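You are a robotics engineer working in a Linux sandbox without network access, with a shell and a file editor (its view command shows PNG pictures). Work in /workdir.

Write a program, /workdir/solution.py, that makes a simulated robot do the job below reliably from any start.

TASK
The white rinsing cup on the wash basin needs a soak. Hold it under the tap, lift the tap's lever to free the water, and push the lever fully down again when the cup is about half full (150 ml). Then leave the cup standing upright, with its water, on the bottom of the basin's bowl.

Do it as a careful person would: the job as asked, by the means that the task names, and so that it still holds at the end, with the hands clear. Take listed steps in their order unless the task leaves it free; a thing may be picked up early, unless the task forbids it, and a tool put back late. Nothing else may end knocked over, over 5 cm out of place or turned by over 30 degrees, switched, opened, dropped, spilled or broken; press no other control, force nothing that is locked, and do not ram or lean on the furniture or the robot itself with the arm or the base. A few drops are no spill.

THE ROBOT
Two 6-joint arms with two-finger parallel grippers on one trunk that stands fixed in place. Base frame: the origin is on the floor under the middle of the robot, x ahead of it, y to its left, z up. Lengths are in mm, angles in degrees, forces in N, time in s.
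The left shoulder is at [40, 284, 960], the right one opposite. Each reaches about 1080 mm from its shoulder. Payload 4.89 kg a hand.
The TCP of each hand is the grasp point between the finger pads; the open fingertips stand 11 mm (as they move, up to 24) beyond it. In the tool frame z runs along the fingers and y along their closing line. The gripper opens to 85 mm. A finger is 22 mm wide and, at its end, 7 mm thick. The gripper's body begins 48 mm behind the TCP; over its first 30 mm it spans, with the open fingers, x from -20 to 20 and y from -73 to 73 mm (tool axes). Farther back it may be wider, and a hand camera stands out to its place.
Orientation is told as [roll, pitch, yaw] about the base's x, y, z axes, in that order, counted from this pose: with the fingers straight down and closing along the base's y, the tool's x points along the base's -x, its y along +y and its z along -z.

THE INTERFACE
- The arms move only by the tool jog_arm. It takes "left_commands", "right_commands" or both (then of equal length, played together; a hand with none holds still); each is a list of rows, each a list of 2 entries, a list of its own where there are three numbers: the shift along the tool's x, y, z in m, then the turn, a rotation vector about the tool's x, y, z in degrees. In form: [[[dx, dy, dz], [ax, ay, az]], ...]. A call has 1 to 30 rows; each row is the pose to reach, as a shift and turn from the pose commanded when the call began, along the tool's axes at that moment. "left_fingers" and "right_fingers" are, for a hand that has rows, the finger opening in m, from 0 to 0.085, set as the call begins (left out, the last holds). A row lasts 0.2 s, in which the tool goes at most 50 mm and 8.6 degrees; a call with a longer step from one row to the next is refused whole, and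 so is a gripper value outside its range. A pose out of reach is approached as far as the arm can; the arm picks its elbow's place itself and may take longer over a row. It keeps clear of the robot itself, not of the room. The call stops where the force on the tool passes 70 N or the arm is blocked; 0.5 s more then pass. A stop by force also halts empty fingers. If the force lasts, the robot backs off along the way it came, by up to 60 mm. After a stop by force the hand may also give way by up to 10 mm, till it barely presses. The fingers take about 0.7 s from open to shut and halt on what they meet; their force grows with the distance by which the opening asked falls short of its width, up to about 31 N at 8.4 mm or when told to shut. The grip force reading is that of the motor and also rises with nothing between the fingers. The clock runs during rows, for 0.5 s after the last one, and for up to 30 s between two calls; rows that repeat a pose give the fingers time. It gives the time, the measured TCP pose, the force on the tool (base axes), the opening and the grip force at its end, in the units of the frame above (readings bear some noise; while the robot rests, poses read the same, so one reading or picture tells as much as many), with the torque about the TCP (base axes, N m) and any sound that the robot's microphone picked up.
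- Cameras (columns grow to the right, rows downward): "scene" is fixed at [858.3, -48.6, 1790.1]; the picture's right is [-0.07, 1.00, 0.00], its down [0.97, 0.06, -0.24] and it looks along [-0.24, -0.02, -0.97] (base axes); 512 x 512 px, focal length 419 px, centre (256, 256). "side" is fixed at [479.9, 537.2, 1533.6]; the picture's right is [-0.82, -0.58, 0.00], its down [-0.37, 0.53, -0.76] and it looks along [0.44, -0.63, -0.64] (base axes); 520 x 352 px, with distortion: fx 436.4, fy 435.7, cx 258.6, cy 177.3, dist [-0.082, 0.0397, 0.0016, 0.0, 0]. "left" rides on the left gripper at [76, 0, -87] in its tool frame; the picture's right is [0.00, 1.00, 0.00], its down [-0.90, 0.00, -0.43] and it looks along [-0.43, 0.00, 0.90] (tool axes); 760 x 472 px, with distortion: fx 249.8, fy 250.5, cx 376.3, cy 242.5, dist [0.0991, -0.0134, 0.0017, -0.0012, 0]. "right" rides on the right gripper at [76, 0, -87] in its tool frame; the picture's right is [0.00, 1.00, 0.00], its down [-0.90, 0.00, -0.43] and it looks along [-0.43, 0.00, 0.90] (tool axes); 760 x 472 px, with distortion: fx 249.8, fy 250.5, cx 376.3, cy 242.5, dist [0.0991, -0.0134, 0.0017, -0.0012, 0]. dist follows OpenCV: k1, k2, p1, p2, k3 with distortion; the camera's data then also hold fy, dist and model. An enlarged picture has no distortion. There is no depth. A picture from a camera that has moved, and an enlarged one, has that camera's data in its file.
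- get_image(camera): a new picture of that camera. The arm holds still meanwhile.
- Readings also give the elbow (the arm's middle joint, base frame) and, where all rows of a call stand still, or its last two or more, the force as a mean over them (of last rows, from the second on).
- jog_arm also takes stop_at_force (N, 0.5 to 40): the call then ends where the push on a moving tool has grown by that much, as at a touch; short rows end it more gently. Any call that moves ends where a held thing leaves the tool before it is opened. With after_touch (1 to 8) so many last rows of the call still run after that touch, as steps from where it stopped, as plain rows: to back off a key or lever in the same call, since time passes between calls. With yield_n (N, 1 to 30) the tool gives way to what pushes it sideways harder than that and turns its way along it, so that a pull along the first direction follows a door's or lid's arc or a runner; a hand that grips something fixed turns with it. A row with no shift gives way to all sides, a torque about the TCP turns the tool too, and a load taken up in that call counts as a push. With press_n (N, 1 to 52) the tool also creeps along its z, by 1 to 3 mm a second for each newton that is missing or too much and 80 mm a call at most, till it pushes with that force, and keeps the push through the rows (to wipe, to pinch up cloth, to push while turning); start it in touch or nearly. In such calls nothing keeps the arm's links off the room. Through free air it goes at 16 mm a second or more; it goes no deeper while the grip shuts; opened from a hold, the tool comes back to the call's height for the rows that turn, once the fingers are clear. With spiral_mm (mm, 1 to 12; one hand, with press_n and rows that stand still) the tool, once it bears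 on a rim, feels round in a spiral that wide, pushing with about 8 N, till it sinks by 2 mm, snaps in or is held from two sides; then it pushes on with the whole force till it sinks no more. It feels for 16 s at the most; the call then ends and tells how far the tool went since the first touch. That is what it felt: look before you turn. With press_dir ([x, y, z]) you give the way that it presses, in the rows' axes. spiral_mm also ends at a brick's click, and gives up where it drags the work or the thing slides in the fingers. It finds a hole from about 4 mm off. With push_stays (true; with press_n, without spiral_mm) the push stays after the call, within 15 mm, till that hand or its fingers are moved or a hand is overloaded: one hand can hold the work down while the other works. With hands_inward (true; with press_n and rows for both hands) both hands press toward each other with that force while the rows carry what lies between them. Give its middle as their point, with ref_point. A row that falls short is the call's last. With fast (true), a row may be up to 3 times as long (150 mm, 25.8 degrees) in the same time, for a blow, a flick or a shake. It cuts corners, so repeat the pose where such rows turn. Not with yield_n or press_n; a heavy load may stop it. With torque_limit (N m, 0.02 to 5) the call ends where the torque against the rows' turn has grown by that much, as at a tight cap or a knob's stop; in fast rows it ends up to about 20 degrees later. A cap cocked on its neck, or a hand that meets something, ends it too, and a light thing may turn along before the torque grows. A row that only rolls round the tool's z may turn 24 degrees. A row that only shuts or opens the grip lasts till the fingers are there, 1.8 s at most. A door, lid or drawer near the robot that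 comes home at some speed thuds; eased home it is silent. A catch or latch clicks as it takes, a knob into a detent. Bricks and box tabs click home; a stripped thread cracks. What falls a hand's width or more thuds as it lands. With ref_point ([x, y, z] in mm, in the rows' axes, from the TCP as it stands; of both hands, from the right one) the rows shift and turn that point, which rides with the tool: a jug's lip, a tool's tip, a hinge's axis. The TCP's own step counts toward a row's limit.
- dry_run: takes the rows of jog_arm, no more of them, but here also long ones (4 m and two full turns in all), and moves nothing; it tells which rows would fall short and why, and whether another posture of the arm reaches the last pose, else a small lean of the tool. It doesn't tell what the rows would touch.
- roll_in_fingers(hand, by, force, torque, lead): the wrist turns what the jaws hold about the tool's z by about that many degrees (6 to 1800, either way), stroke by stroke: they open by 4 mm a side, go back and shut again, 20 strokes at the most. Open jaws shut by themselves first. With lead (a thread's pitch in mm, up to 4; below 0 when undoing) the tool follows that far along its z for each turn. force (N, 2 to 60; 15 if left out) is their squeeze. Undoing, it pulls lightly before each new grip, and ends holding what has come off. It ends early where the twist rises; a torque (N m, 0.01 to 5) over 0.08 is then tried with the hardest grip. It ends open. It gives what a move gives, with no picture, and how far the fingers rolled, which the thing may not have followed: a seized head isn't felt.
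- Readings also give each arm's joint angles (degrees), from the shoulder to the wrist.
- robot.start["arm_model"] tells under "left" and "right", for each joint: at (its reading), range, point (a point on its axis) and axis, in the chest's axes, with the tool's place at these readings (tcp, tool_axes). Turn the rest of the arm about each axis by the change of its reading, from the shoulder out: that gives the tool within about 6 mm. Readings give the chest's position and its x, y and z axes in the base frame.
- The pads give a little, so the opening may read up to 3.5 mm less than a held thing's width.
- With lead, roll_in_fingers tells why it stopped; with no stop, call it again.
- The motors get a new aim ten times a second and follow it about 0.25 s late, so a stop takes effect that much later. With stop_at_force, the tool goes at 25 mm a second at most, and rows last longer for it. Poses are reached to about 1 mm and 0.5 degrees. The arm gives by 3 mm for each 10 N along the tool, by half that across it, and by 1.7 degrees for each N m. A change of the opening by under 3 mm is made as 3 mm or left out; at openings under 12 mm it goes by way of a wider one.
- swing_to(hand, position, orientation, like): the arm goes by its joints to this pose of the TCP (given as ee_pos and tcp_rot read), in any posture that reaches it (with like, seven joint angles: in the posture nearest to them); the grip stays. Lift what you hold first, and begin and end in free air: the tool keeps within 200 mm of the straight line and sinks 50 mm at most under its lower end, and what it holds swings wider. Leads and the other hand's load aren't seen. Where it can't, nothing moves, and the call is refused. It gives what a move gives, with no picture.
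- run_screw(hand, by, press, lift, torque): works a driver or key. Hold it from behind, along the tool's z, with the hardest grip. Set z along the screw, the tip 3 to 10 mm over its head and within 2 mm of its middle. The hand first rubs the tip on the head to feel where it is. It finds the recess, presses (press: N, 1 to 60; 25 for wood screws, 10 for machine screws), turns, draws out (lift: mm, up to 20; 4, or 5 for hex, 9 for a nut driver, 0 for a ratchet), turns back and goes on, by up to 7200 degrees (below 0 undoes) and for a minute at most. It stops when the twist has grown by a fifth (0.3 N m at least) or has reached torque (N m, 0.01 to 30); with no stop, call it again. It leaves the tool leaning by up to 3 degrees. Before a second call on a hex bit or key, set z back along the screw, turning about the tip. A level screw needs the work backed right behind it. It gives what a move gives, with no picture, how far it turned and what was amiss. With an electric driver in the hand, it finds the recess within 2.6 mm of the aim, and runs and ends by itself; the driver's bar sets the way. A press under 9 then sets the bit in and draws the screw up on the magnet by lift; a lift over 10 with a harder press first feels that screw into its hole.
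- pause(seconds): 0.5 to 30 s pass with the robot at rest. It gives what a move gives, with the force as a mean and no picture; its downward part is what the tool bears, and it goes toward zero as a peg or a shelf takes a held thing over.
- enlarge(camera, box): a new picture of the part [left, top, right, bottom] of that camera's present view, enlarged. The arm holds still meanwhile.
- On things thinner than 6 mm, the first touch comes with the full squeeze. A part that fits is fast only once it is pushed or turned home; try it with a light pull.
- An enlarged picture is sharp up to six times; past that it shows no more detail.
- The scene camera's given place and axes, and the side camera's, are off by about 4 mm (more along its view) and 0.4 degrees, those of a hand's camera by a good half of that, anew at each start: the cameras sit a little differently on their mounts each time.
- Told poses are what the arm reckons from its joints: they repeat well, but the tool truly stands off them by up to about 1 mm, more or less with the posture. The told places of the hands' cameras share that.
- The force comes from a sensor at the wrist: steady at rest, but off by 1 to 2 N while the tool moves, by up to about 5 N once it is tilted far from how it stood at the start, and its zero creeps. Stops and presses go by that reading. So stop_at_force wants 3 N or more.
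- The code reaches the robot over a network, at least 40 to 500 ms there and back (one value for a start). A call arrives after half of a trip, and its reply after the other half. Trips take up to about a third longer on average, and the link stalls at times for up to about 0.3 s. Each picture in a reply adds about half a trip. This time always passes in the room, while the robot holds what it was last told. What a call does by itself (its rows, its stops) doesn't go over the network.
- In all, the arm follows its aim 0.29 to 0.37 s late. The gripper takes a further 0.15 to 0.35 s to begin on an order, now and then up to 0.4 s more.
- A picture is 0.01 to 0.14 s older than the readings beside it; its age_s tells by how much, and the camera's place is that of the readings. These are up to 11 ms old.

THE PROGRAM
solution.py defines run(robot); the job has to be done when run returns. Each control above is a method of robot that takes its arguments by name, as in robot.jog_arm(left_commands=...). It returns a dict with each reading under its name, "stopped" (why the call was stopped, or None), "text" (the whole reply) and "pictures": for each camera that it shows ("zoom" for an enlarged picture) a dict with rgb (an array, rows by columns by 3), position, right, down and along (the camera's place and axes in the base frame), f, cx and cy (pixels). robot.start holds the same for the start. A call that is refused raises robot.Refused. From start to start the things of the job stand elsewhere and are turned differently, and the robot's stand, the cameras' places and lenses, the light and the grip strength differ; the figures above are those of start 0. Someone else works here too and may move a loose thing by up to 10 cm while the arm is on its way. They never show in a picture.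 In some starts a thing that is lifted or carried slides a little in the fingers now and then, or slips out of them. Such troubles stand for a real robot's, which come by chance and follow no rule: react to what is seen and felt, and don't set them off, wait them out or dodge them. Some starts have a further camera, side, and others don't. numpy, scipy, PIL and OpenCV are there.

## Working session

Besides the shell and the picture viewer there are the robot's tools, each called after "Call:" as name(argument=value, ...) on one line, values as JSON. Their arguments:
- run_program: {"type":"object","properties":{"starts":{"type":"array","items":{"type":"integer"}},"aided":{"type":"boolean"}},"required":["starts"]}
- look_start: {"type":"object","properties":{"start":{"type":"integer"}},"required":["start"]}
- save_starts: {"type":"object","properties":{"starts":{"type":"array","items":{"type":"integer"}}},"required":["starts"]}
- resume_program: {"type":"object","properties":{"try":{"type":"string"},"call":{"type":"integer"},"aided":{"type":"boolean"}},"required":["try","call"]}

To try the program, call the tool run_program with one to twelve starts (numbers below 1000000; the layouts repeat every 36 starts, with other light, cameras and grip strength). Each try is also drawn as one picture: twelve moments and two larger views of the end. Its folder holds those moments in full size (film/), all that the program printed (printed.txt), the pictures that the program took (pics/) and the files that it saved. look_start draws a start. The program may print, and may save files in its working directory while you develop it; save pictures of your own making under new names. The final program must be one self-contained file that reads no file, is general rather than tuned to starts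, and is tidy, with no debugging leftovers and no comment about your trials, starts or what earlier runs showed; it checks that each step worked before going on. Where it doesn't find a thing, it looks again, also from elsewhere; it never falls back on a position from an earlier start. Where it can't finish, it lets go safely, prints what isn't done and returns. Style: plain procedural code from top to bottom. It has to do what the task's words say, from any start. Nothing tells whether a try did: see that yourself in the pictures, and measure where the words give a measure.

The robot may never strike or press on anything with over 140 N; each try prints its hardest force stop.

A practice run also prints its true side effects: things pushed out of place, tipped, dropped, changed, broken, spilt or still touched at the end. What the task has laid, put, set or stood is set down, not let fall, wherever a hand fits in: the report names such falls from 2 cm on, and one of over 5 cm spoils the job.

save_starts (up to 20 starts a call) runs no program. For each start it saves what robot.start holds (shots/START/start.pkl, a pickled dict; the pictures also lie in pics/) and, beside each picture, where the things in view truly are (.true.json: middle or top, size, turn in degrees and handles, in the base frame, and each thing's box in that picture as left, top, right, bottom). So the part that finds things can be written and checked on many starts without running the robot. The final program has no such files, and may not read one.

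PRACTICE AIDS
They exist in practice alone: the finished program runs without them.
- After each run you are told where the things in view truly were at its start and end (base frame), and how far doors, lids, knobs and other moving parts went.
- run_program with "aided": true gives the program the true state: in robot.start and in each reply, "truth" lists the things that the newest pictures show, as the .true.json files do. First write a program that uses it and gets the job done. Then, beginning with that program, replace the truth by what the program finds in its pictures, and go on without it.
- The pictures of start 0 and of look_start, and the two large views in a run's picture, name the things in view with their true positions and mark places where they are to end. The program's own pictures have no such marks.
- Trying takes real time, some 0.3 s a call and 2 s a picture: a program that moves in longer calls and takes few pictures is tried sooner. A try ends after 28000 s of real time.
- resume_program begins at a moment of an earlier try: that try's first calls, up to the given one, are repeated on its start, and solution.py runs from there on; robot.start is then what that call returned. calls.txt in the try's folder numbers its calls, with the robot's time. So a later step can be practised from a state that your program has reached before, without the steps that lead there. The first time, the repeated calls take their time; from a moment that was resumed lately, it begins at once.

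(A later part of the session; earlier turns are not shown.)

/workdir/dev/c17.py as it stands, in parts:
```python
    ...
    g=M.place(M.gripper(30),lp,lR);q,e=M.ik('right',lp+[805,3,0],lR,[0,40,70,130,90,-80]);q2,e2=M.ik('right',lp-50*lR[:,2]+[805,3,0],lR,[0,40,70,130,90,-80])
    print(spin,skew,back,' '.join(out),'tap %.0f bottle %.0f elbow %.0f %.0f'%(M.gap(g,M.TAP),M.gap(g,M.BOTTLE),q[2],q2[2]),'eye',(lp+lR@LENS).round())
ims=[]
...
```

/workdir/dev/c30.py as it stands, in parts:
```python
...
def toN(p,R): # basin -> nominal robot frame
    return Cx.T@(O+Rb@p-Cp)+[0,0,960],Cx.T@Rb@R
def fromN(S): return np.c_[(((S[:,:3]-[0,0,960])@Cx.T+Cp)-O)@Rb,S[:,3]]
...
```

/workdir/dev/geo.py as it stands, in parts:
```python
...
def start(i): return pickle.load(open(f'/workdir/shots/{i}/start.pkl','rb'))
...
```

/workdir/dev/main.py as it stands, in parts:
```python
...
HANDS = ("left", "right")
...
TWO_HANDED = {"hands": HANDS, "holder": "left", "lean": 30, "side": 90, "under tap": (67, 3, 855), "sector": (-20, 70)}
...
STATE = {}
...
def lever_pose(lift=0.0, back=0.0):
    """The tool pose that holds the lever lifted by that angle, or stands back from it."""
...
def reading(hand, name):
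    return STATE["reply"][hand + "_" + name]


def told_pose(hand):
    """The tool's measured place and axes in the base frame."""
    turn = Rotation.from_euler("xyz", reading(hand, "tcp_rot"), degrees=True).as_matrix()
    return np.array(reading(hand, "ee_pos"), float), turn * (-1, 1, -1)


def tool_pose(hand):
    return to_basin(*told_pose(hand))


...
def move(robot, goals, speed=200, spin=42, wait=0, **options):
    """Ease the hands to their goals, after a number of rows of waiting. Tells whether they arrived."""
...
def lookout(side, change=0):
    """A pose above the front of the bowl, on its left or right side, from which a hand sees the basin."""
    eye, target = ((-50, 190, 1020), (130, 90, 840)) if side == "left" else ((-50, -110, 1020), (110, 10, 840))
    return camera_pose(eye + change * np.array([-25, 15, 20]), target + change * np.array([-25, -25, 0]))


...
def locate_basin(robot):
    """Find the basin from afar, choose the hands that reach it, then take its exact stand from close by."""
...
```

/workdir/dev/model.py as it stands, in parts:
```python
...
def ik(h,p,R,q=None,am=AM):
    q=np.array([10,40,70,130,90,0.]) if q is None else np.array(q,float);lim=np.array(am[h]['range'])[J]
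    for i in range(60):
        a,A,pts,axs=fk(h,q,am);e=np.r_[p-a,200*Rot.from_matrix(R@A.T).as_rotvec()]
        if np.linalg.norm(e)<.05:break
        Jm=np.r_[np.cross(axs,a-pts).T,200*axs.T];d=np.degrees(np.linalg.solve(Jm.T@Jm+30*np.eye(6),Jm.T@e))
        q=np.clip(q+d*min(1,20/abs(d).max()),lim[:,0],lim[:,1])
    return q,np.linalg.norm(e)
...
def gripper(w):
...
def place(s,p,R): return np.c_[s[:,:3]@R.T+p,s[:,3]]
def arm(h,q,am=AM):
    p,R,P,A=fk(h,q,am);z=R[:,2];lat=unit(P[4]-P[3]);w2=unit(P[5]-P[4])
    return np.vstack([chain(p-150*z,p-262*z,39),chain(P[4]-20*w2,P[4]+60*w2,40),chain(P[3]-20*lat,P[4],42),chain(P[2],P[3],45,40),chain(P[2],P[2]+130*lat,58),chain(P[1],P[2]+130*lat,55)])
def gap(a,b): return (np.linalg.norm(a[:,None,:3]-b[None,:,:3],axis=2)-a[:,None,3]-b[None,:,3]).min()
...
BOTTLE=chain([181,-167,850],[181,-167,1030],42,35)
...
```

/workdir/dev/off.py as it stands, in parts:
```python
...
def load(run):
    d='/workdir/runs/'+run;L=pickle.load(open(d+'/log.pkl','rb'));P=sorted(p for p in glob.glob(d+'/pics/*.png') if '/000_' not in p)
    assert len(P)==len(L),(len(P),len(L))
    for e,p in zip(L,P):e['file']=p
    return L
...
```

View /workdir/runs/028_start156/film.png

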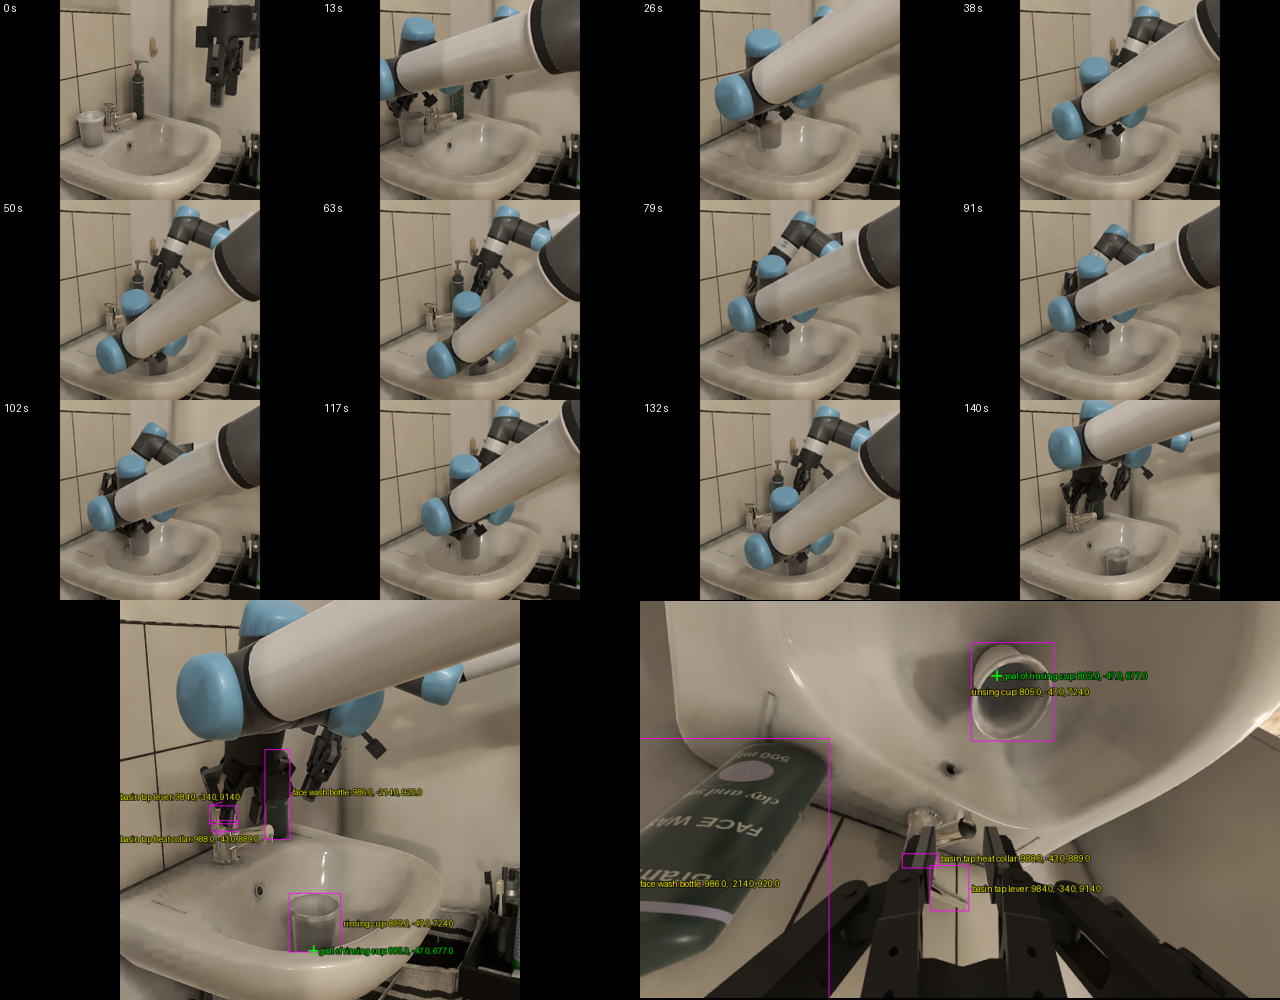

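View /workdir/runs/027_start52/film.png

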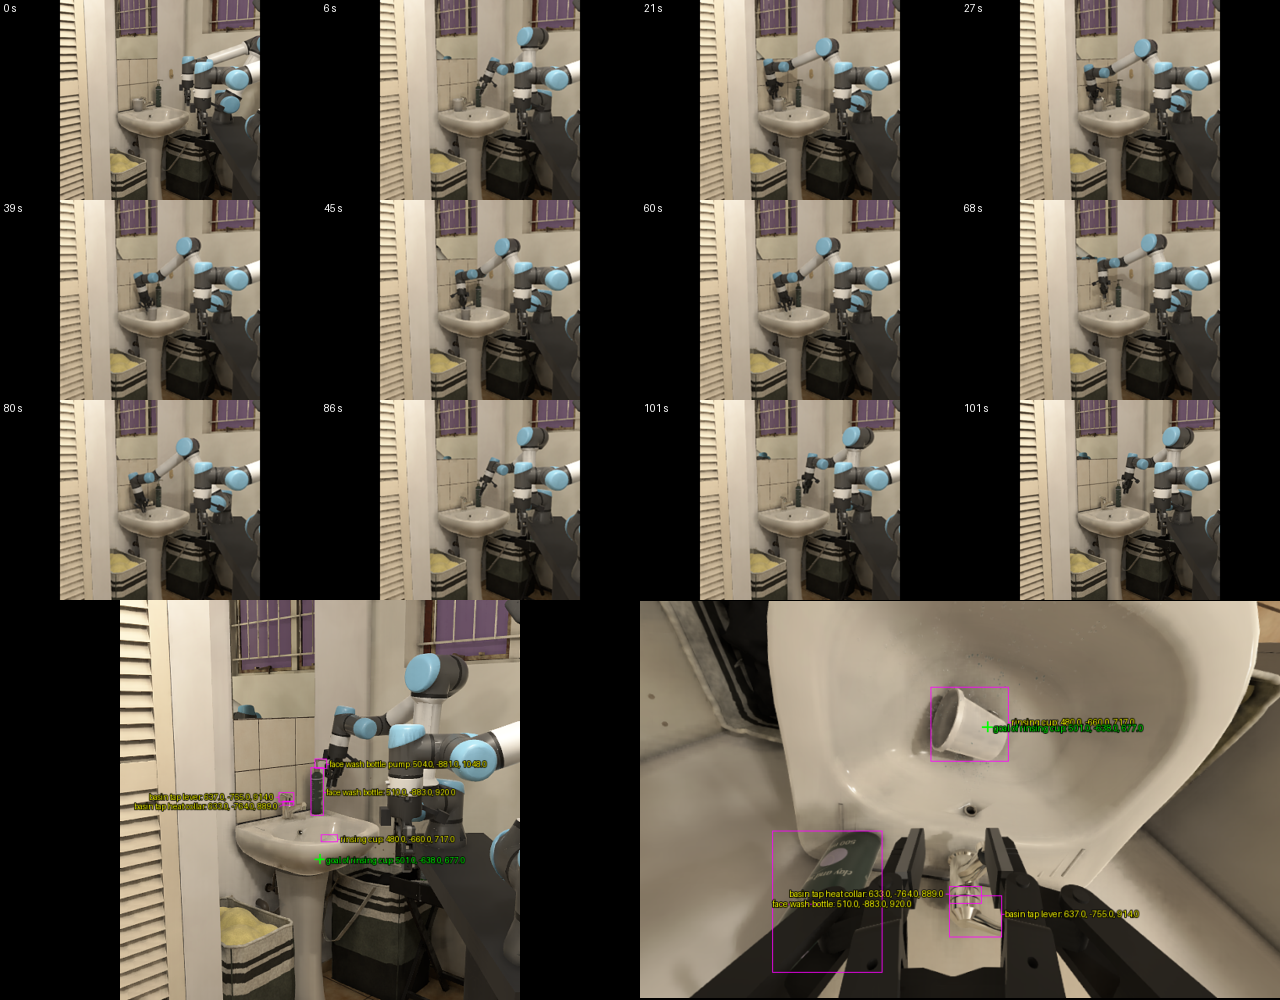

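```bash
cd /workdir; cat dev/wrap.py | head -120
```

```text
# ======== development logger (not part of the final program) ========
import pickle as _pk, time as _tm, traceback as _tb
np.set_printoptions(precision=2, suppress=True, linewidth=200)
_LOG, _TXT, _LAST = [], [], {}
def _say(*a): _TXT.append(' '.join(str(x) for x in a))
def _th(name): return next((t for t in _LAST.get('truth', []) if t['name'] == name), None)
def _true_frame():
    b = _LAST.get('basin')
    return np.array([b['top'][0], b['top'][1], 0.]), turn_about(UP, b['yaw'] + 90)
def _cup():
    c = _th('rinsing cup')
    if not c: return None
    o, R = _true_frame(); return ((np.array(c['centre']) - o) @ R).round(1).tolist(), c['tilt']
def _brief():
    l, k = _th('basin tap lever'), _th('basin tap heat collar')
    return f"cup {_cup()} lever {l and l['now']} collar {k and k['now']}"
class _Proxy:
    def __init__(s, r): s._r = r; s.start = r.start; s.Refused = r.Refused; s._n = 0
    def __getattr__(s, name):
        def call(**kw):
            rep = getattr(s._r, name)(**kw); s._n += name != 'dry_run'
            if rep.get('truth'): _LAST['truth'] = rep['truth']
            if name == 'get_image':
                cam = kw['camera']; p = dict(rep['pictures'][cam]); 
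                _LOG.append(dict(n=s._n, cam=cam, pic=p, step=_LAST.get('step'), r={k: v for k, v in STATE['reply'].items() if k not in ('pictures', 'text', 'arm_model')},
                                 truth=_LAST.get('truth'), frame=(STATE['origin'], STATE['turn']), off=STATE['mount'][cam] if cam in STATE['mount'] else None, hold=STATE.get('hold')))
                if 'keys' not in _LAST: _LAST['keys'] = 1; _say('image reply', list(rep), rep['text'][:300])
            elif 'time' in rep:
                hs = [h for h in HANDS if h + '_commands' in kw] or HANDS
                _say(f"#{s._n} t{rep['time']} {name[:3]}", *[f"{h[0].upper()} {to_basin(np.array(rep[h + '_ee_pos']), np.eye(3))[0].round(1).tolist()} F{rep[h + '_contact_force']} w{rep[h + '_width']}" for h in hs], _brief(), ('STOP ' + rep['stopped'][:150]) if rep['stopped'] else '')
                if 'heard' in rep['text'] or 'sound' in rep['text'] or 'microph' in rep['text']: _say('   TEXT', [l for l in rep['text'].split('\n') if 'heard' in l or 'sound' in l or 'microph' in l])
            return rep
        return call
def _watch(name, show):
    f = globals()[name]
    def g(*a, **k):
        t = _tm.process_time(); r = f(*a, **k); _say('   ', name, show(r, a), '%.2fs' % (_tm.process_time() - t)); return r
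    globals()[name] = g
def _step(name):
    if name not in globals(): return
    f = globals()[name]
    def g(*a, **k):
        old = _LAST.get('step'); _LAST['step'] = name; _say('==', name)
        try: return f(*a, **k)
        finally: _LAST['step'] = old
    globals()[name] = g
def _cupshow(r, a):
    s = f'n{len(a[0])} rim {r[0]} tilt {tilt_of(r[1]):.1f} q {r[2]:.2f}'
    if _th('rinsing cup') and r[2] > .2:
        c = _th('rinsing cup'); s += f" err {r[0] - 48 * r[1] - to_basin(np.array(c['centre']), np.eye(3))[0]} true tilt {c['tilt']}"
    return s
_watch('fit_cup', _cupshow); _watch('fit_fixture', lambda r, a: f'{a[1].__name__} {r[0]} q {r[1]:.2f}'); _watch('search_basin', lambda r, a: r)
_watch('water_in', lambda r, a: '%.0f' % r); _watch('mount_error', lambda r, a: r)
_watch('shift_basin', lambda r, a: (STATE['origin'] - _true_frame()[0], np.degrees(np.arcsin((STATE['turn'].T @ _true_frame()[1])[0, 1])).round(2)) if _LAST.get('basin') else '')
for _n in 'locate_basin find_cup take_cup lift_cup hold_under_tap fill_cup grip_lever pour shut_tap stand_cup right_cup let_go'.split(): _step(_n)
_run = run
def run(robot):
    _LAST['truth'] = robot.start.get('truth', []); _LAST['basin'] = _th('wash basin')
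    try: _run(_Proxy(robot))
    except Exception: _say(_tb.format_exc()); print('CRASH', _tb.format_exc()[-300:])
    open('debug.txt', 'w').write('\n'.join(_TXT) + '\n')
    for e in _LOG: e['pic'].pop('rgb')
    _pk.dump(_LOG, open('log.pkl', 'wb'))
```

```bash
cd /workdir; cat dev/model.py | head -120; cat dev/c30.py | head -50; cat dev/c34.py | head -60
```

```text
from geo import *
from scipy.spatial.transform import Rotation as Rot
from lib0 import grasp_pose,unit
AM=start(0)['arm_model'];CH=np.array([0,0,960.])
J=[0,1,3,4,5,6]
def fk(h,q,am=AM):
    m=am[h];R=np.eye(3);t=np.zeros(3);pts=[];axs=[]
    for j,a in zip(J,q):
        p=np.array(m['point'][j])+CH;ax=unit(m['axis'][j]);pts.append(R@p+t);axs.append(R@ax)
        Q=Rot.from_rotvec(ax*np.radians(a-m['at'][j])).as_matrix();t=R@(p-Q@p)+t;R=R@Q
    return R@(np.array(m['tcp'])+CH)+t,R@np.array(m['tool_axes']).T,np.array(pts),np.array(axs)
def ik(h,p,R,q=None,am=AM):
    q=np.array([10,40,70,130,90,0.]) if q is None else np.array(q,float);lim=np.array(am[h]['range'])[J]
    for i in range(60):
        a,A,pts,axs=fk(h,q,am);e=np.r_[p-a,200*Rot.from_matrix(R@A.T).as_rotvec()]
        if np.linalg.norm(e)<.05:break
        Jm=np.r_[np.cross(axs,a-pts).T,200*axs.T];d=np.degrees(np.linalg.solve(Jm.T@Jm+30*np.eye(6),Jm.T@e))
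        q=np.clip(q+d*min(1,20/abs(d).max()),lim[:,0],lim[:,1])
    return q,np.linalg.norm(e)
def chain(a,b,r,r2=None):
    a,b=np.array(a,float),np.array(b,float);r2=r if r2 is None else r2;n=int(np.linalg.norm(b-a)/(min(r,r2)*.7))+2;t=np.linspace(0,1,n)[:,None]
    return np.c_[a+(b-a)*t,r+(r2-r)*t]
def gripper(w):
    s=[];th=np.arcsin((w/2-5.7)/57.5);zj=-77.5+57.5*np.cos(th);a=np.radians(40)-th;dy,dz=31.5*np.cos(a)+3.76*np.sin(a),31.5*np.sin(a)-3.76*np.cos(a)
    for g in(-1,1):
        for x in(-7.5,0,7.5): s.append(chain([x,g*(w/2+3.7),zj+6],[x,g*(w/2+3.7),zj+41],3.8))
        for x in(-13,0,13): s.append(chain([x,g*(w/2+7.5),zj],[x,g*13.2,-77.5],6.5))
        for x in(-7,7):
            s.append(chain([x,g*(w/2+7.5),zj+3],[x,g*(w/2+25.5),zj-6.5],7));s.append(chain([x,g*(w/2+25.5),zj-6.5],[x,g*(30.6+dy),-83.5+dz],7));s.append(chain([x,g*30.6,-83.5],[x,g*(30.6+dy),-83.5+dz],7))
    s+= [chain([0,-22,-72],[0,22,-72],20),chain([0,0,-112],[0,0,-150],39),chain([30,0,-120],[80,0,-100],8),[[82,0,-99,27]]]
    return np.vstack(s)
def place(s,p,R): return np.c_[s[:,:3]@R.T+p,s[:,3]]
def arm(h,q,am=AM):
    p,R,P,A=fk(h,q,am);z=R[:,2];lat=unit(P[4]-P[3]);w2=unit(P[5]-P[4])
    return np.vstack([chain(p-150*z,p-262*z,39),chain(P[4]-20*w2,P[4]+60*w2,40),chain(P[3]-20*lat,P[4],42),chain(P[2],P[3],45,40),chain(P[2],P[2]+130*lat,58),chain(P[1],P[2]+130*lat,55)])
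def gap(a,b): return (np.linalg.norm(a[:,None,:3]-b[None,:,:3],axis=2)-a[:,None,3]-b[None,:,3]).min()
TAP=np.vstack([chain([183.5,4,830],[183.5,4,903],22.5),chain([165,4,856],[125,4,880],14,12),chain([125,4,880],[94,4,890],12),chain([92.3,3.5,878],[92.3,3.5,885],8.5)])
LEVER=np.vstack([chain([179,15,919],[172.5,33,928],7,5.5),chain([172.5,33,928],[163.5,59,935.2],5.5)])
BOTTLE=chain([181,-167,850],[181,-167,1030],42,35)
def cupshape(c):
    s=[]
    for a in np.radians(np.arange(0,360,10)):
        e=np.array([np.cos(a),np.sin(a),0]);s.append(chain(c+41*e-[0,0,3],c+41*e-[0,0,7],3));s.append(chain(c+36*e-[0,0,12],c+30*e-[0,0,93],3))
    return np.vstack(s)
def Rz(a): return Rot.from_euler('z',a,degrees=True).as_matrix()
ROD=unit([-10,29,8.]);HINGE=unit([.94,.33,0]);PIV=np.array([183,4,905.])
def lever_pose(spin,skew,back=10,reach=13):
    g=np.array([162.5,62,936])-back*ROD
    up=unit(np.cross(HINGE,ROD));z=np.cos(np.radians(spin))*HINGE-np.sin(np.radians(spin))*up;n=np.cross(ROD,z)
    z=np.cos(np.radians(skew))*z+np.sin(np.radians(skew))*ROD
    return g-reach*z,np.c_[np.cross(n,z),n,z]
if __name__=='__main__':
    print(ik('left',np.array([990.1,153.8,924.4]),grasp_pose([0,0,0],90,35,5)[1]))
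    GR=gripper(11);GO=gripper(30);GL=gripper(9);c=np.array([72,10,858.])
    print('cup-tap',gap(cupshape(c),TAP))
    for spin in(30,40,50):
      for skew in(0,15,30):
        p,R=lever_pose(spin,skew);g=place(GO,p,R)
        out=[f'spin {spin} skew {skew} x{R[:,0].round(1)} tap {gap(g,TAP):.0f} bottle {gap(g,BOTTLE):.0f} wall {237-(g[:,0]+g[:,3]).max():.0f}']
        for O in([805,3,0],[805,-147,0],[755,-197,0]):
            O=np.array(O,float);q,e=ik('right',p+O,R,[0,40,70,130,90,-80]);A=arm('right',q);A[:,:3]-=O;out.append(f'el {q[2]:.0f} j5 {q[4]:.0f} j6 {q[5]:.0f} e{e:.0f} ymin {(A[:,1]-A[:,3]).min():.0f}')
            if O[1]==-147: AR=np.vstack([g,A]);OO=O
        for phi in(75,60,45,30):
            pl,Rl=grasp_pose(c,phi,33,16);q,e=ik('left',pl+OO,Rl);A=arm('left',q);A[:,:3]-=OO;gl=place(GL,pl,Rl)
            out.append(f'{phi}:{gap(np.vstack([gl,A]),AR):.0f}')
        print(' | '.join(out))
    for tau in(25,33,40):
      for phi in(90,75,60,45,30):
        pl,Rl=grasp_pose(c,phi,tau,16);gl=place(GL,pl,Rl);out=[]
        for O in([805,3,0],[805,-147,0],[755,-197,0]):
            O=np.array(O,float);q,e=ik('left',pl+O,Rl);A=arm('left',q);A[:,:3]-=O;out.append(f'el {q[2]:.0f} e{e:.0f} ymax {(A[:,1]+A[:,3]).max():.0f}')
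        print(tau,phi,f'tap {gap(gl,TAP):.0f} lever {gap(gl,LEVER):.0f} stream {gap(gl,chain([92,3.5,872],[92,3.5,770],2)):.0f}',out)
from model import *
import model
from main import turn_about,turn_onto,UP
for n in range(36):
    s=start(n)
    if np.linalg.norm(np.array(s['chest position'])-[0,0,960])>1.5:print(n,s['chest position'])
s=start(16);Cx=np.array(s['chest axes']).T;Cp=np.array(s['chest position'])
O=np.array([501,-638,0.]);Rb=turn_about(UP,-45)
def toN(p,R): # basin -> nominal robot frame
    return Cx.T@(O+Rb@p-Cp)+[0,0,960],Cx.T@Rb@R
def fromN(S): return np.c_[(((S[:,:3]-[0,0,960])@Cx.T+Cp)-O)@Rb,S[:,3]]
print(Cx@(fk('left',[0,-28.62,137.52,108.88,89.94,0])[0]-[0,0,960])+Cp,s['left_ee_pos'])
def pinch(rim,axis,b,t=30,rho=17,rad=39.5):
    axes = turn_about(np.array([0, 1, 0]), 180) @ turn_about(np.array([1, 0, 0]), rho) @ turn_about(np.array([0, 1, 0]), -t)
    turn = turn_onto(UP, axis) @ turn_about(UP, b - 90)
    return rim + turn @ (-6, rad + 3, -5), turn @ axes
def reach(h,p,R):
    """distance shoulder->wrist1 (max 817) for the usual posture"""
    p,R=toN(p,R);g=1 if h=='left' else -1;S=np.array([60,g*420,960.]);w=p-242*R[:,2]-S
    r=np.hypot(*w[:2]);a=np.arctan2(w[1],w[0])+g*np.arcsin(134/r);rad=np.array([np.cos(a),np.sin(a),0]);lat=np.cross(UP,rad)
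    d5=unit(np.cross(R[:,2],lat));d5*=np.sign(d5@rad-d5[2]*1) if 0 else 1
    c=[np.hypot((w-k*100*d5)@rad,(w-k*100*d5)[2]) for k in(1,-1)]
    return min(c)
if __name__=='__main__':
  print(reach('left',*pinch(np.array([66,12,855.]),UP,100)))
  for t,rho in((30,17),(40,17),(45,17),(50,17),(55,17),(30,30),(40,30),(45,30),(30,40),(15,45),(0,50)):
    print(t,rho,'tap',[int(reach('left',*pinch(np.array([66,12,855.]),UP,b,t,rho,37))) for b in range(60,181,15)],'drain',[int(reach('left',*pinch(np.array([0,0,772.]),UP,b,t,rho,37))) for b in range(45,181,15)])
from c33 import *
def pinch2(rim,ax,b,t=5,rad=37):
    axes = turn_about(np.array([0, 1, 0]), 180) @ turn_about(np.array([1, 0, 0]), 17) @ turn_about(np.array([0, 1, 0]), -t)
    turn = turn_onto(UP, ax) @ turn_about(UP, b - 90)
    return np.array(rim) + turn @ (-t/5, rad + 3, -5), turn @ axes
p0,R0=pinch2(np.zeros(3),UP,90);H=(-p0@R0,UP@R0)
def clear(p,R,l=0,arm_too=True):
    g=place(G,p,R);c=cupS(p+R@H[0],R@H[1]);L=lever(l);pn,Rn=toN(p,R);q,e=ik('right',pn,Rn,[-39,30,90,110,90,0]);A=fromN(arm('right',q))
    return np.array([gap(g,L),gap(g,TAP),gap(c,L),gap(c,TAP),basin_gap(c),basin_gap(g),237-(np.vstack([g,A])[:,[0,3]].sum(1)).max(),-e,gap(g,chain([91,3.7,870],[91,3.7,720],3))]),q
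def path(a,b,l=0):
    rv=Rot.from_matrix(a[1].T@b[1]).as_rotvec();C=[clear(a[0]+s*(b[0]-a[0]),a[1]@Rot.from_rotvec(rv*s).as_matrix(),l) for s in np.linspace(0,1,21)]
    return np.min([c[0] for c in C],0).round(),C[-1][1].round()
def touch(pt,b=-20,tilt=7):
    ax=turn_about(UP,b)@turn_about(np.array([0,1,0]),-tilt)@UP;R=pinch2(np.zeros(3),ax,b)[1];return LEVER_TIP-4*unit(LEVER_TIP-LEVER_KNEE)-R@pt,R
if __name__=='__main__':
  print('hand-lever hand-tap cup-lever cup-tap cup-basin hand-basin wall -ikerr hand-stream')
  for c in((67,3,855),(67,14,855),(68,19,855),(65,16,850)):
    for b in(70,85,100):print(c,b,*clear(*pinch2(c,UP,b)))
  U=pinch2((68,18,855),UP,85);B=pinch2((50,75,858),UP,85)
  K=touch(np.array([0,53,-83.]));P=touch(np.array([0,30,-12.]));print('K',clear(*K),K[0]+K[1]@H[0]);print('P',clear(*P),P[0]+P[1]@H[0])
  K0=K[0]-10*LIFT,K[1];P0=P[0]+20*LIFT,P[1]
  print('U-K0',*path(U,K0));print('U-B',*path(U,B));print('B-K0',*path(B,K0));print('B-P0',*path(B,P0,8))
  print('ledge',*clear(*pinch2((173,77,916),UP,90,5,39.5)),*clear(*pinch2((195,77,916),UP,90,5,39.5)))
  print('drain',*clear(*pinch2((0,0,772),UP,60)))
```

```bash
cd /workdir; python3 - <<'E'
import pickle, numpy as np
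np.set_printoptions(precision=0, suppress=True, linewidth=200)
L=pickle.load(open('runs/027_start52/log.pkl','rb'))
for e in L:
    o,R=e['frame']; r=e['r']
    print(e['n'], e['step'], 'tcp',(np.array(r['right_ee_pos'])-o)@R, 'elbow',(np.array(r['right_elbow'])-o)@R, r['right_joint angles'])
E
```

```text
2 locate_basin tcp [ 32. -48. 969.] elbow [-458. -156. 1385.] [-58.3, 1.1, 0.0, 125.0, 140.0, 72.2, -47.2]
4 locate_basin tcp [ 41. 140. 970.] elbow [-372. -115. 1372.] [-23.0, 14.5, 0.0, 108.6, 137.8, 106.8, 49.5]
6 find_cup tcp [ 33. -48. 969.] elbow [-458. -148. 1386.] [-58.2, 1.2, 0.0, 125.0, 140.0, 71.9, -48.3]
8 find_cup tcp [ 41. 140. 971.] elbow [-376. -108. 1373.] [-22.8, 14.0, 0.0, 109.4, 138.4, 106.5, 48.5]
10 take_cup tcp [163. 118. 954.] elbow [-252.  -83. 1320.] [-28.5, 32.4, 0.0, 79.4, 111.1, 105.6, 0.7]
12 take_cup tcp [160. 119. 914.] elbow [-242.  -78. 1313.] [-27.8, 34.1, 0.0, 83.6, 118.1, 106.9, 1.5]
16 lift_cup tcp [150. 158. 930.] elbow [-244.  -66. 1311.] [-25.0, 34.5, 0.0, 79.4, 112.3, 105.5, 4.4]
19 hold_under_tap tcp [ 36.  51. 854.] elbow [-291. -111. 1345.] [-33.2, 25.3, 0.0, 105.2, 121.7, 101.3, 33.8]
21 hold_under_tap tcp [ 84.  54. 850.] elbow [-255. -105. 1326.] [-33.7, 30.9, 0.0, 96.5, 118.0, 101.8, 33.4]
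22 fill_cup tcp [ 84.  54. 850.] elbow [-255. -105. 1326.] [-33.7, 30.9, 0.0, 96.5, 118.0, 101.8, 33.4]
27 pour tcp [ 84.  55. 852.] elbow [-254. -103. 1324.] [-33.3, 31.3, 0.0, 95.7, 116.7, 102.4, 34.1]
41 find_cup tcp [ 32. -48. 969.] elbow [-458. -148. 1386.] [-58.3, 1.2, 0.0, 125.1, 140.1, 71.9, -48.4]
43 find_cup tcp [ 40. 139. 970.] elbow [-375. -108. 1373.] [-22.9, 14.0, 0.0, 109.3, 137.9, 106.6, 48.5]
45 find_cup tcp [ 11. -53. 978.] elbow [-478. -144. 1386.] [-55.8, -1.5, 0.0, 124.1, 134.5, 79.1, -36.2]
47 find_cup tcp [  6. 141. 990.] elbow [-402. -116. 1379.] [-20.4, 10.3, 0.0, 109.5, 130.8, 109.2, 60.0]
```

```bash
cd /workdir/dev; cat > c45.py <<'E'
from c30 import *
import main as M
np.set_printoptions(precision=0, suppress=True, linewidth=200)
s=start(16)
print(s['left_ee_pos'], s['left_elbow'], s['right_ee_pos'], s['right_elbow'], s['left_joint angles'], s['right_joint angles'])
ql=np.array(s['left_joint angles'])[J]
AL=fromN(arm('left',ql))
def rep(name,p,R,q0):
    pn,Rn=toN(p,R);q,e=ik('right',pn,Rn,q0);A=fromN(arm('right',q))
    i=np.argmin(A[:,1]-A[:,3]);k=np.argmax(A[:,0]+A[:,3])
    print(name,'q',q,'e%.1f'%e,'ymin',A[i],'xmax',A[k],'left gap %.0f'%gap(A,AL),'bottle %.0f'%gap(np.vstack([A,place(gripper(36),p,R)]),BOTTLE))
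    return q
q=[-58,1,125,140,72,-47]
for c in range(3): q=rep('R%d'%c,*M.lookout('right',c),q)
q=[-23,14,108,137,106,49]
for c in range(3): q=rep('L%d'%c,*M.lookout('left',c),q)
rep('lever50',*M.lever_pose(back=50),[-58,20,100,130,72,-47])
rep('lever0',*M.lever_pose(),[-58,20,100,130,72,-47])
print(M.lookout('right',2)[0])
a,b=M.lookout('left',1),M.lookout('right',2)
rv=Rot.from_matrix(a[1].T@b[1]).as_rotvec();q=[-23,14,108,137,106,49]
for t in np.linspace(0,1,6): q=rep('t%.1f'%t,a[0]+t*(b[0]-a[0]),a[1]@Rot.from_rotvec(rv*t).as_matrix(),q)
E
python3 c45.py 2>&1 | tail -20; grep -h "blocked" ../runs/026_start*/debug.txt | cut -c1-200
```

```text
16 [2.4, 19.4, 959.9]
[329.56 305.24 956.69] [329.3, 304.9, 956.5]
[329.3, 304.9, 956.5] [-144.1, 412.9, 1333.0] [329.1, -267.0, 968.8] [-143.0, -413.0, 1333.0] [0.0, -28.6, 0.0, 137.5, 108.9, 89.9, 0.0] [0.0, -28.6, 0.0, 137.5, 108.8, 90.0, 0.0]
R0 q [-58.   1. 125. 140.  72. -48.] e0.0 ymin [-169. -225. 1169.   42.] xmax [ -13.  -83. 1108.   39.] left gap 530 bottle 100
R1 q [-56.  -2. 124. 135.  79. -36.] e0.0 ymin [-172. -209. 1190.   42.] xmax [ -26.  -70. 1122.   39.] left gap 524 bottle 123
R2 q [-54.  -5. 123. 128.  85. -23.] e0.0 ymin [-178. -199. 1211.   42.] xmax [ -40.  -65. 1137.   39.] left gap 514 bottle 150
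L0 q [-23.  14. 109. 138. 107.  49.] e0.0 ymin [-391.  -89. 1382.   58.] xmax [ -11.  168. 1108.   39.] left gap 467 bottle 267
L1 q [-20.  10. 109. 130. 109.  61.] e0.0 ymin [-417.  -96. 1387.   58.] xmax [ -40.  178. 1128.   39.] left gap 465 bottle 291
L2 q [-17.   7. 108. 123. 111.  71.] e0.0 ymin [-440. -104. 1391.   58.] xmax [ -69.  189. 1149.   39.] left gap 462 bottle 317
lever50 q [ -52.   15.  115.  154.   62. -105.] e0.0 ymin [ -75. -205. 1138.   42.] xmax [  73.  -33. 1105.   39.] left gap 517 bottle 39
lever0 q [ -50.   22.  113.  160.   63. -102.] e0.0 ymin [ -46. -190. 1096.   42.] xmax [  95.  -13. 1064.   39.] left gap 512 bottle 45
[-11. -58. 990.]
t0.0 q [-20.  10. 109. 130. 109.  61.] e0.0 ymin [-417.  -96. 1387.   58.] xmax [ -40.  178. 1128.   39.] left gap 465 bottle 291
t0.2 q [-26.   6. 115. 134. 104.  45.] e0.0 ymin [-444. -114. 1392.   58.] xmax [ -43.  128. 1130.   39.] left gap 471 bottle 258
t0.4 q [-33.   2. 119. 136.  99.  28.] e0.0 ymin [-470. -125. 1394.   58.] xmax [ -45.   79. 1132.   39.] left gap 480 bottle 227
t0.6 q [-40.  -1. 122. 135.  94.  11.] e0.0 ymin [-493. -129. 1394.   58.] xmax [ -45.   30. 1134.   39.] left gap 492 bottle 198
t0.8 q [-47.  -4. 123. 132.  89.  -5.] e0.0 ymin [-167. -162. 1204.   42.] xmax [ -43.  -18. 1136.   39.] left gap 505 bottle 171
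t1.0 q [-54.  -5. 123. 128.  85. -23.] e0.0 ymin [-178. -199. 1211.   42.] xmax [ -40.  -65. 1137.   39.] left gap 514 bottle 150
#41 t82.1 jog R [138.8, 28.3, 984.1] F[2.1, 1.4, 0.5] w30.0 cup ([15.6, 15.6, 717.0], 89) lever 5.4 collar 1.1 STOP stopped in row 23 (right hand): the arm was blocked; the commanded pose is now the m
#44 t95.9 jog R [137.9, 27.3, 983.5] F[1.4, 2.2, 1.2] w30.0 cup ([15.6, 15.6, 717.0], 89) lever 5.4 collar 1.1 STOP stopped in row 23 (right hand): the arm was blocked; the commanded pose is now the m
#47 t109.8 jog R [138.7, 27.5, 984.3] F[0.8, 2.0, 0.2] w30.0 cup ([15.6, 15.6, 717.0], 89) lever 5.4 collar 1.1 STOP stopped in row 23 (right hand): the arm was blocked; the commanded pose is now the 
#34 t64.8 jog R [138.4, 28.4, 984.6] F[1.3, 2.1, -0.4] w29.9 cup ([-9.9, 2.8, 718.0], 74) lever 5.5 collar 0.5 STOP stopped in row 23 (right hand): the arm was blocked; the commanded pose is now the m
#37 t78.0 jog R [138.6, 27.2, 983.7] F[1.0, 2.0, -0.6] w29.9 cup ([-9.9, 2.8, 718.0], 74) lever 5.5 collar 0.5 STOP stopped in row 23 (right hand): the arm was blocked; the commanded pose is now the m
#48 t103.1 jog R [138.4, 27.5, 984.2] F[1.2, 1.6, -1.2] w29.6 cup ([-9.9, 2.8, 718.0], 74) lever 1.3 collar -4.8 STOP stopped in row 5 (right hand): the arm was blocked; the commanded pose is now the 
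#34 t70.9 jog R [138.8, 28.3, 984.4] F[0.0, 1.2, -0.3] w30.0 cup ([0.7, -27.6, 717.0], 74) lever 5.7 collar 1.1 STOP stopped in row 23 (right hand): the arm was blocked; the commanded pose is now the 
#45 t98.6 jog R [138.5, 27.7, 983.6] F[0.1, 0.8, -0.8] w30.5 cup ([0.7, -27.6, 717.0], 74) lever 1.6 collar -4.8 STOP stopped in row 6 (right hand): the arm was blocked; the commanded pose is now the 
#46 t100.8 jog R [138.5, 27.7, 983.6] F[0.1, 1.0, -1.0] w30.5 cup ([0.7, -27.6, 717.0], 74) lever 1.6 collar -4.8 STOP stopped in row 4 (right hand): the arm was blocked; the commanded pose is now the
#47 t102.6 jog R [138.5, 27.7, 983.6] F[0.3, 1.0, -0.9] w30.5 cup ([0.7, -27.6, 717.0], 74) lever 1.6 collar -4.8 STOP stopped in row 2 (right hand): the arm was blocked; the commanded pose is now the
#45 t79.5 jog R [138.2, 27.3, 985.3] F[-0.5, 0.9, 1.5] w29.9 cup ([-3.5, -6.4, 716.0], 79) lever 5.2 collar 1.1 STOP stopped in row 23 (right hand): the arm was blocked; the commanded pose is now the 
#56 t106.6 jog R [138.3, 27.7, 983.8] F[-0.3, 0.4, 1.0] w30.4 cup ([-3.5, -6.4, 716.0], 79) lever 1.4 collar -4.1 STOP stopped in row 5 (right hand): the arm was blocked; the commanded pose is now the
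#57 t108.7 jog R [138.3, 27.7, 983.8] F[-0.3, 0.5, 1.0] w30.4 cup ([-3.5, -6.4, 716.0], 79) lever 1.4 collar -4.1 STOP stopped in row 4 (right hand): the arm was blocked; the commanded pose is now the
#58 t110.5 jog R [138.3, 27.7, 983.8] F[-0.2, 0.7, 1.1] w30.4 cup ([-3.5, -6.4, 716.0], 79) lever 1.4 collar -4.1 STOP stopped in row 2 (right hand): the arm was blocked; the commanded pose is now the
```

```bash
cd /workdir/dev; cp main.py main_v4.py; cat > x2.py <<'E'


def run(robot):
    np.set_printoptions(precision=1, suppress=True, linewidth=200)
    STATE.update({"reply": robot.start, "origin": np.zeros(3), "turn": np.eye(3),
                  "hold": None, "at lever": False, "tap open": False, **TWO_HANDED})
    STATE["aim"] = {hand: told_pose(hand) for hand in HANDS}
    locate_basin(robot)
    for side, c in (("right", 1), ("left", 1), ("right", 2)):
        goal = lookout(side, c)
        ok = move(robot, {"right": goal}, speed=240)
        p, R = tool_pose("right")
        print(side, c, ok, p - goal[0], Rotation.from_matrix(goal[1].T @ R).as_rotvec(degrees=True), reading("right", "joint angles"), STATE["reply"]["stopped"])
    print(STATE["reply"]["text"][:900])
    for cam in ("scene",):
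        robot.get_image(camera=cam)
E
cat main.py x2.py > ../solution.py
```

```text
(no output)
```

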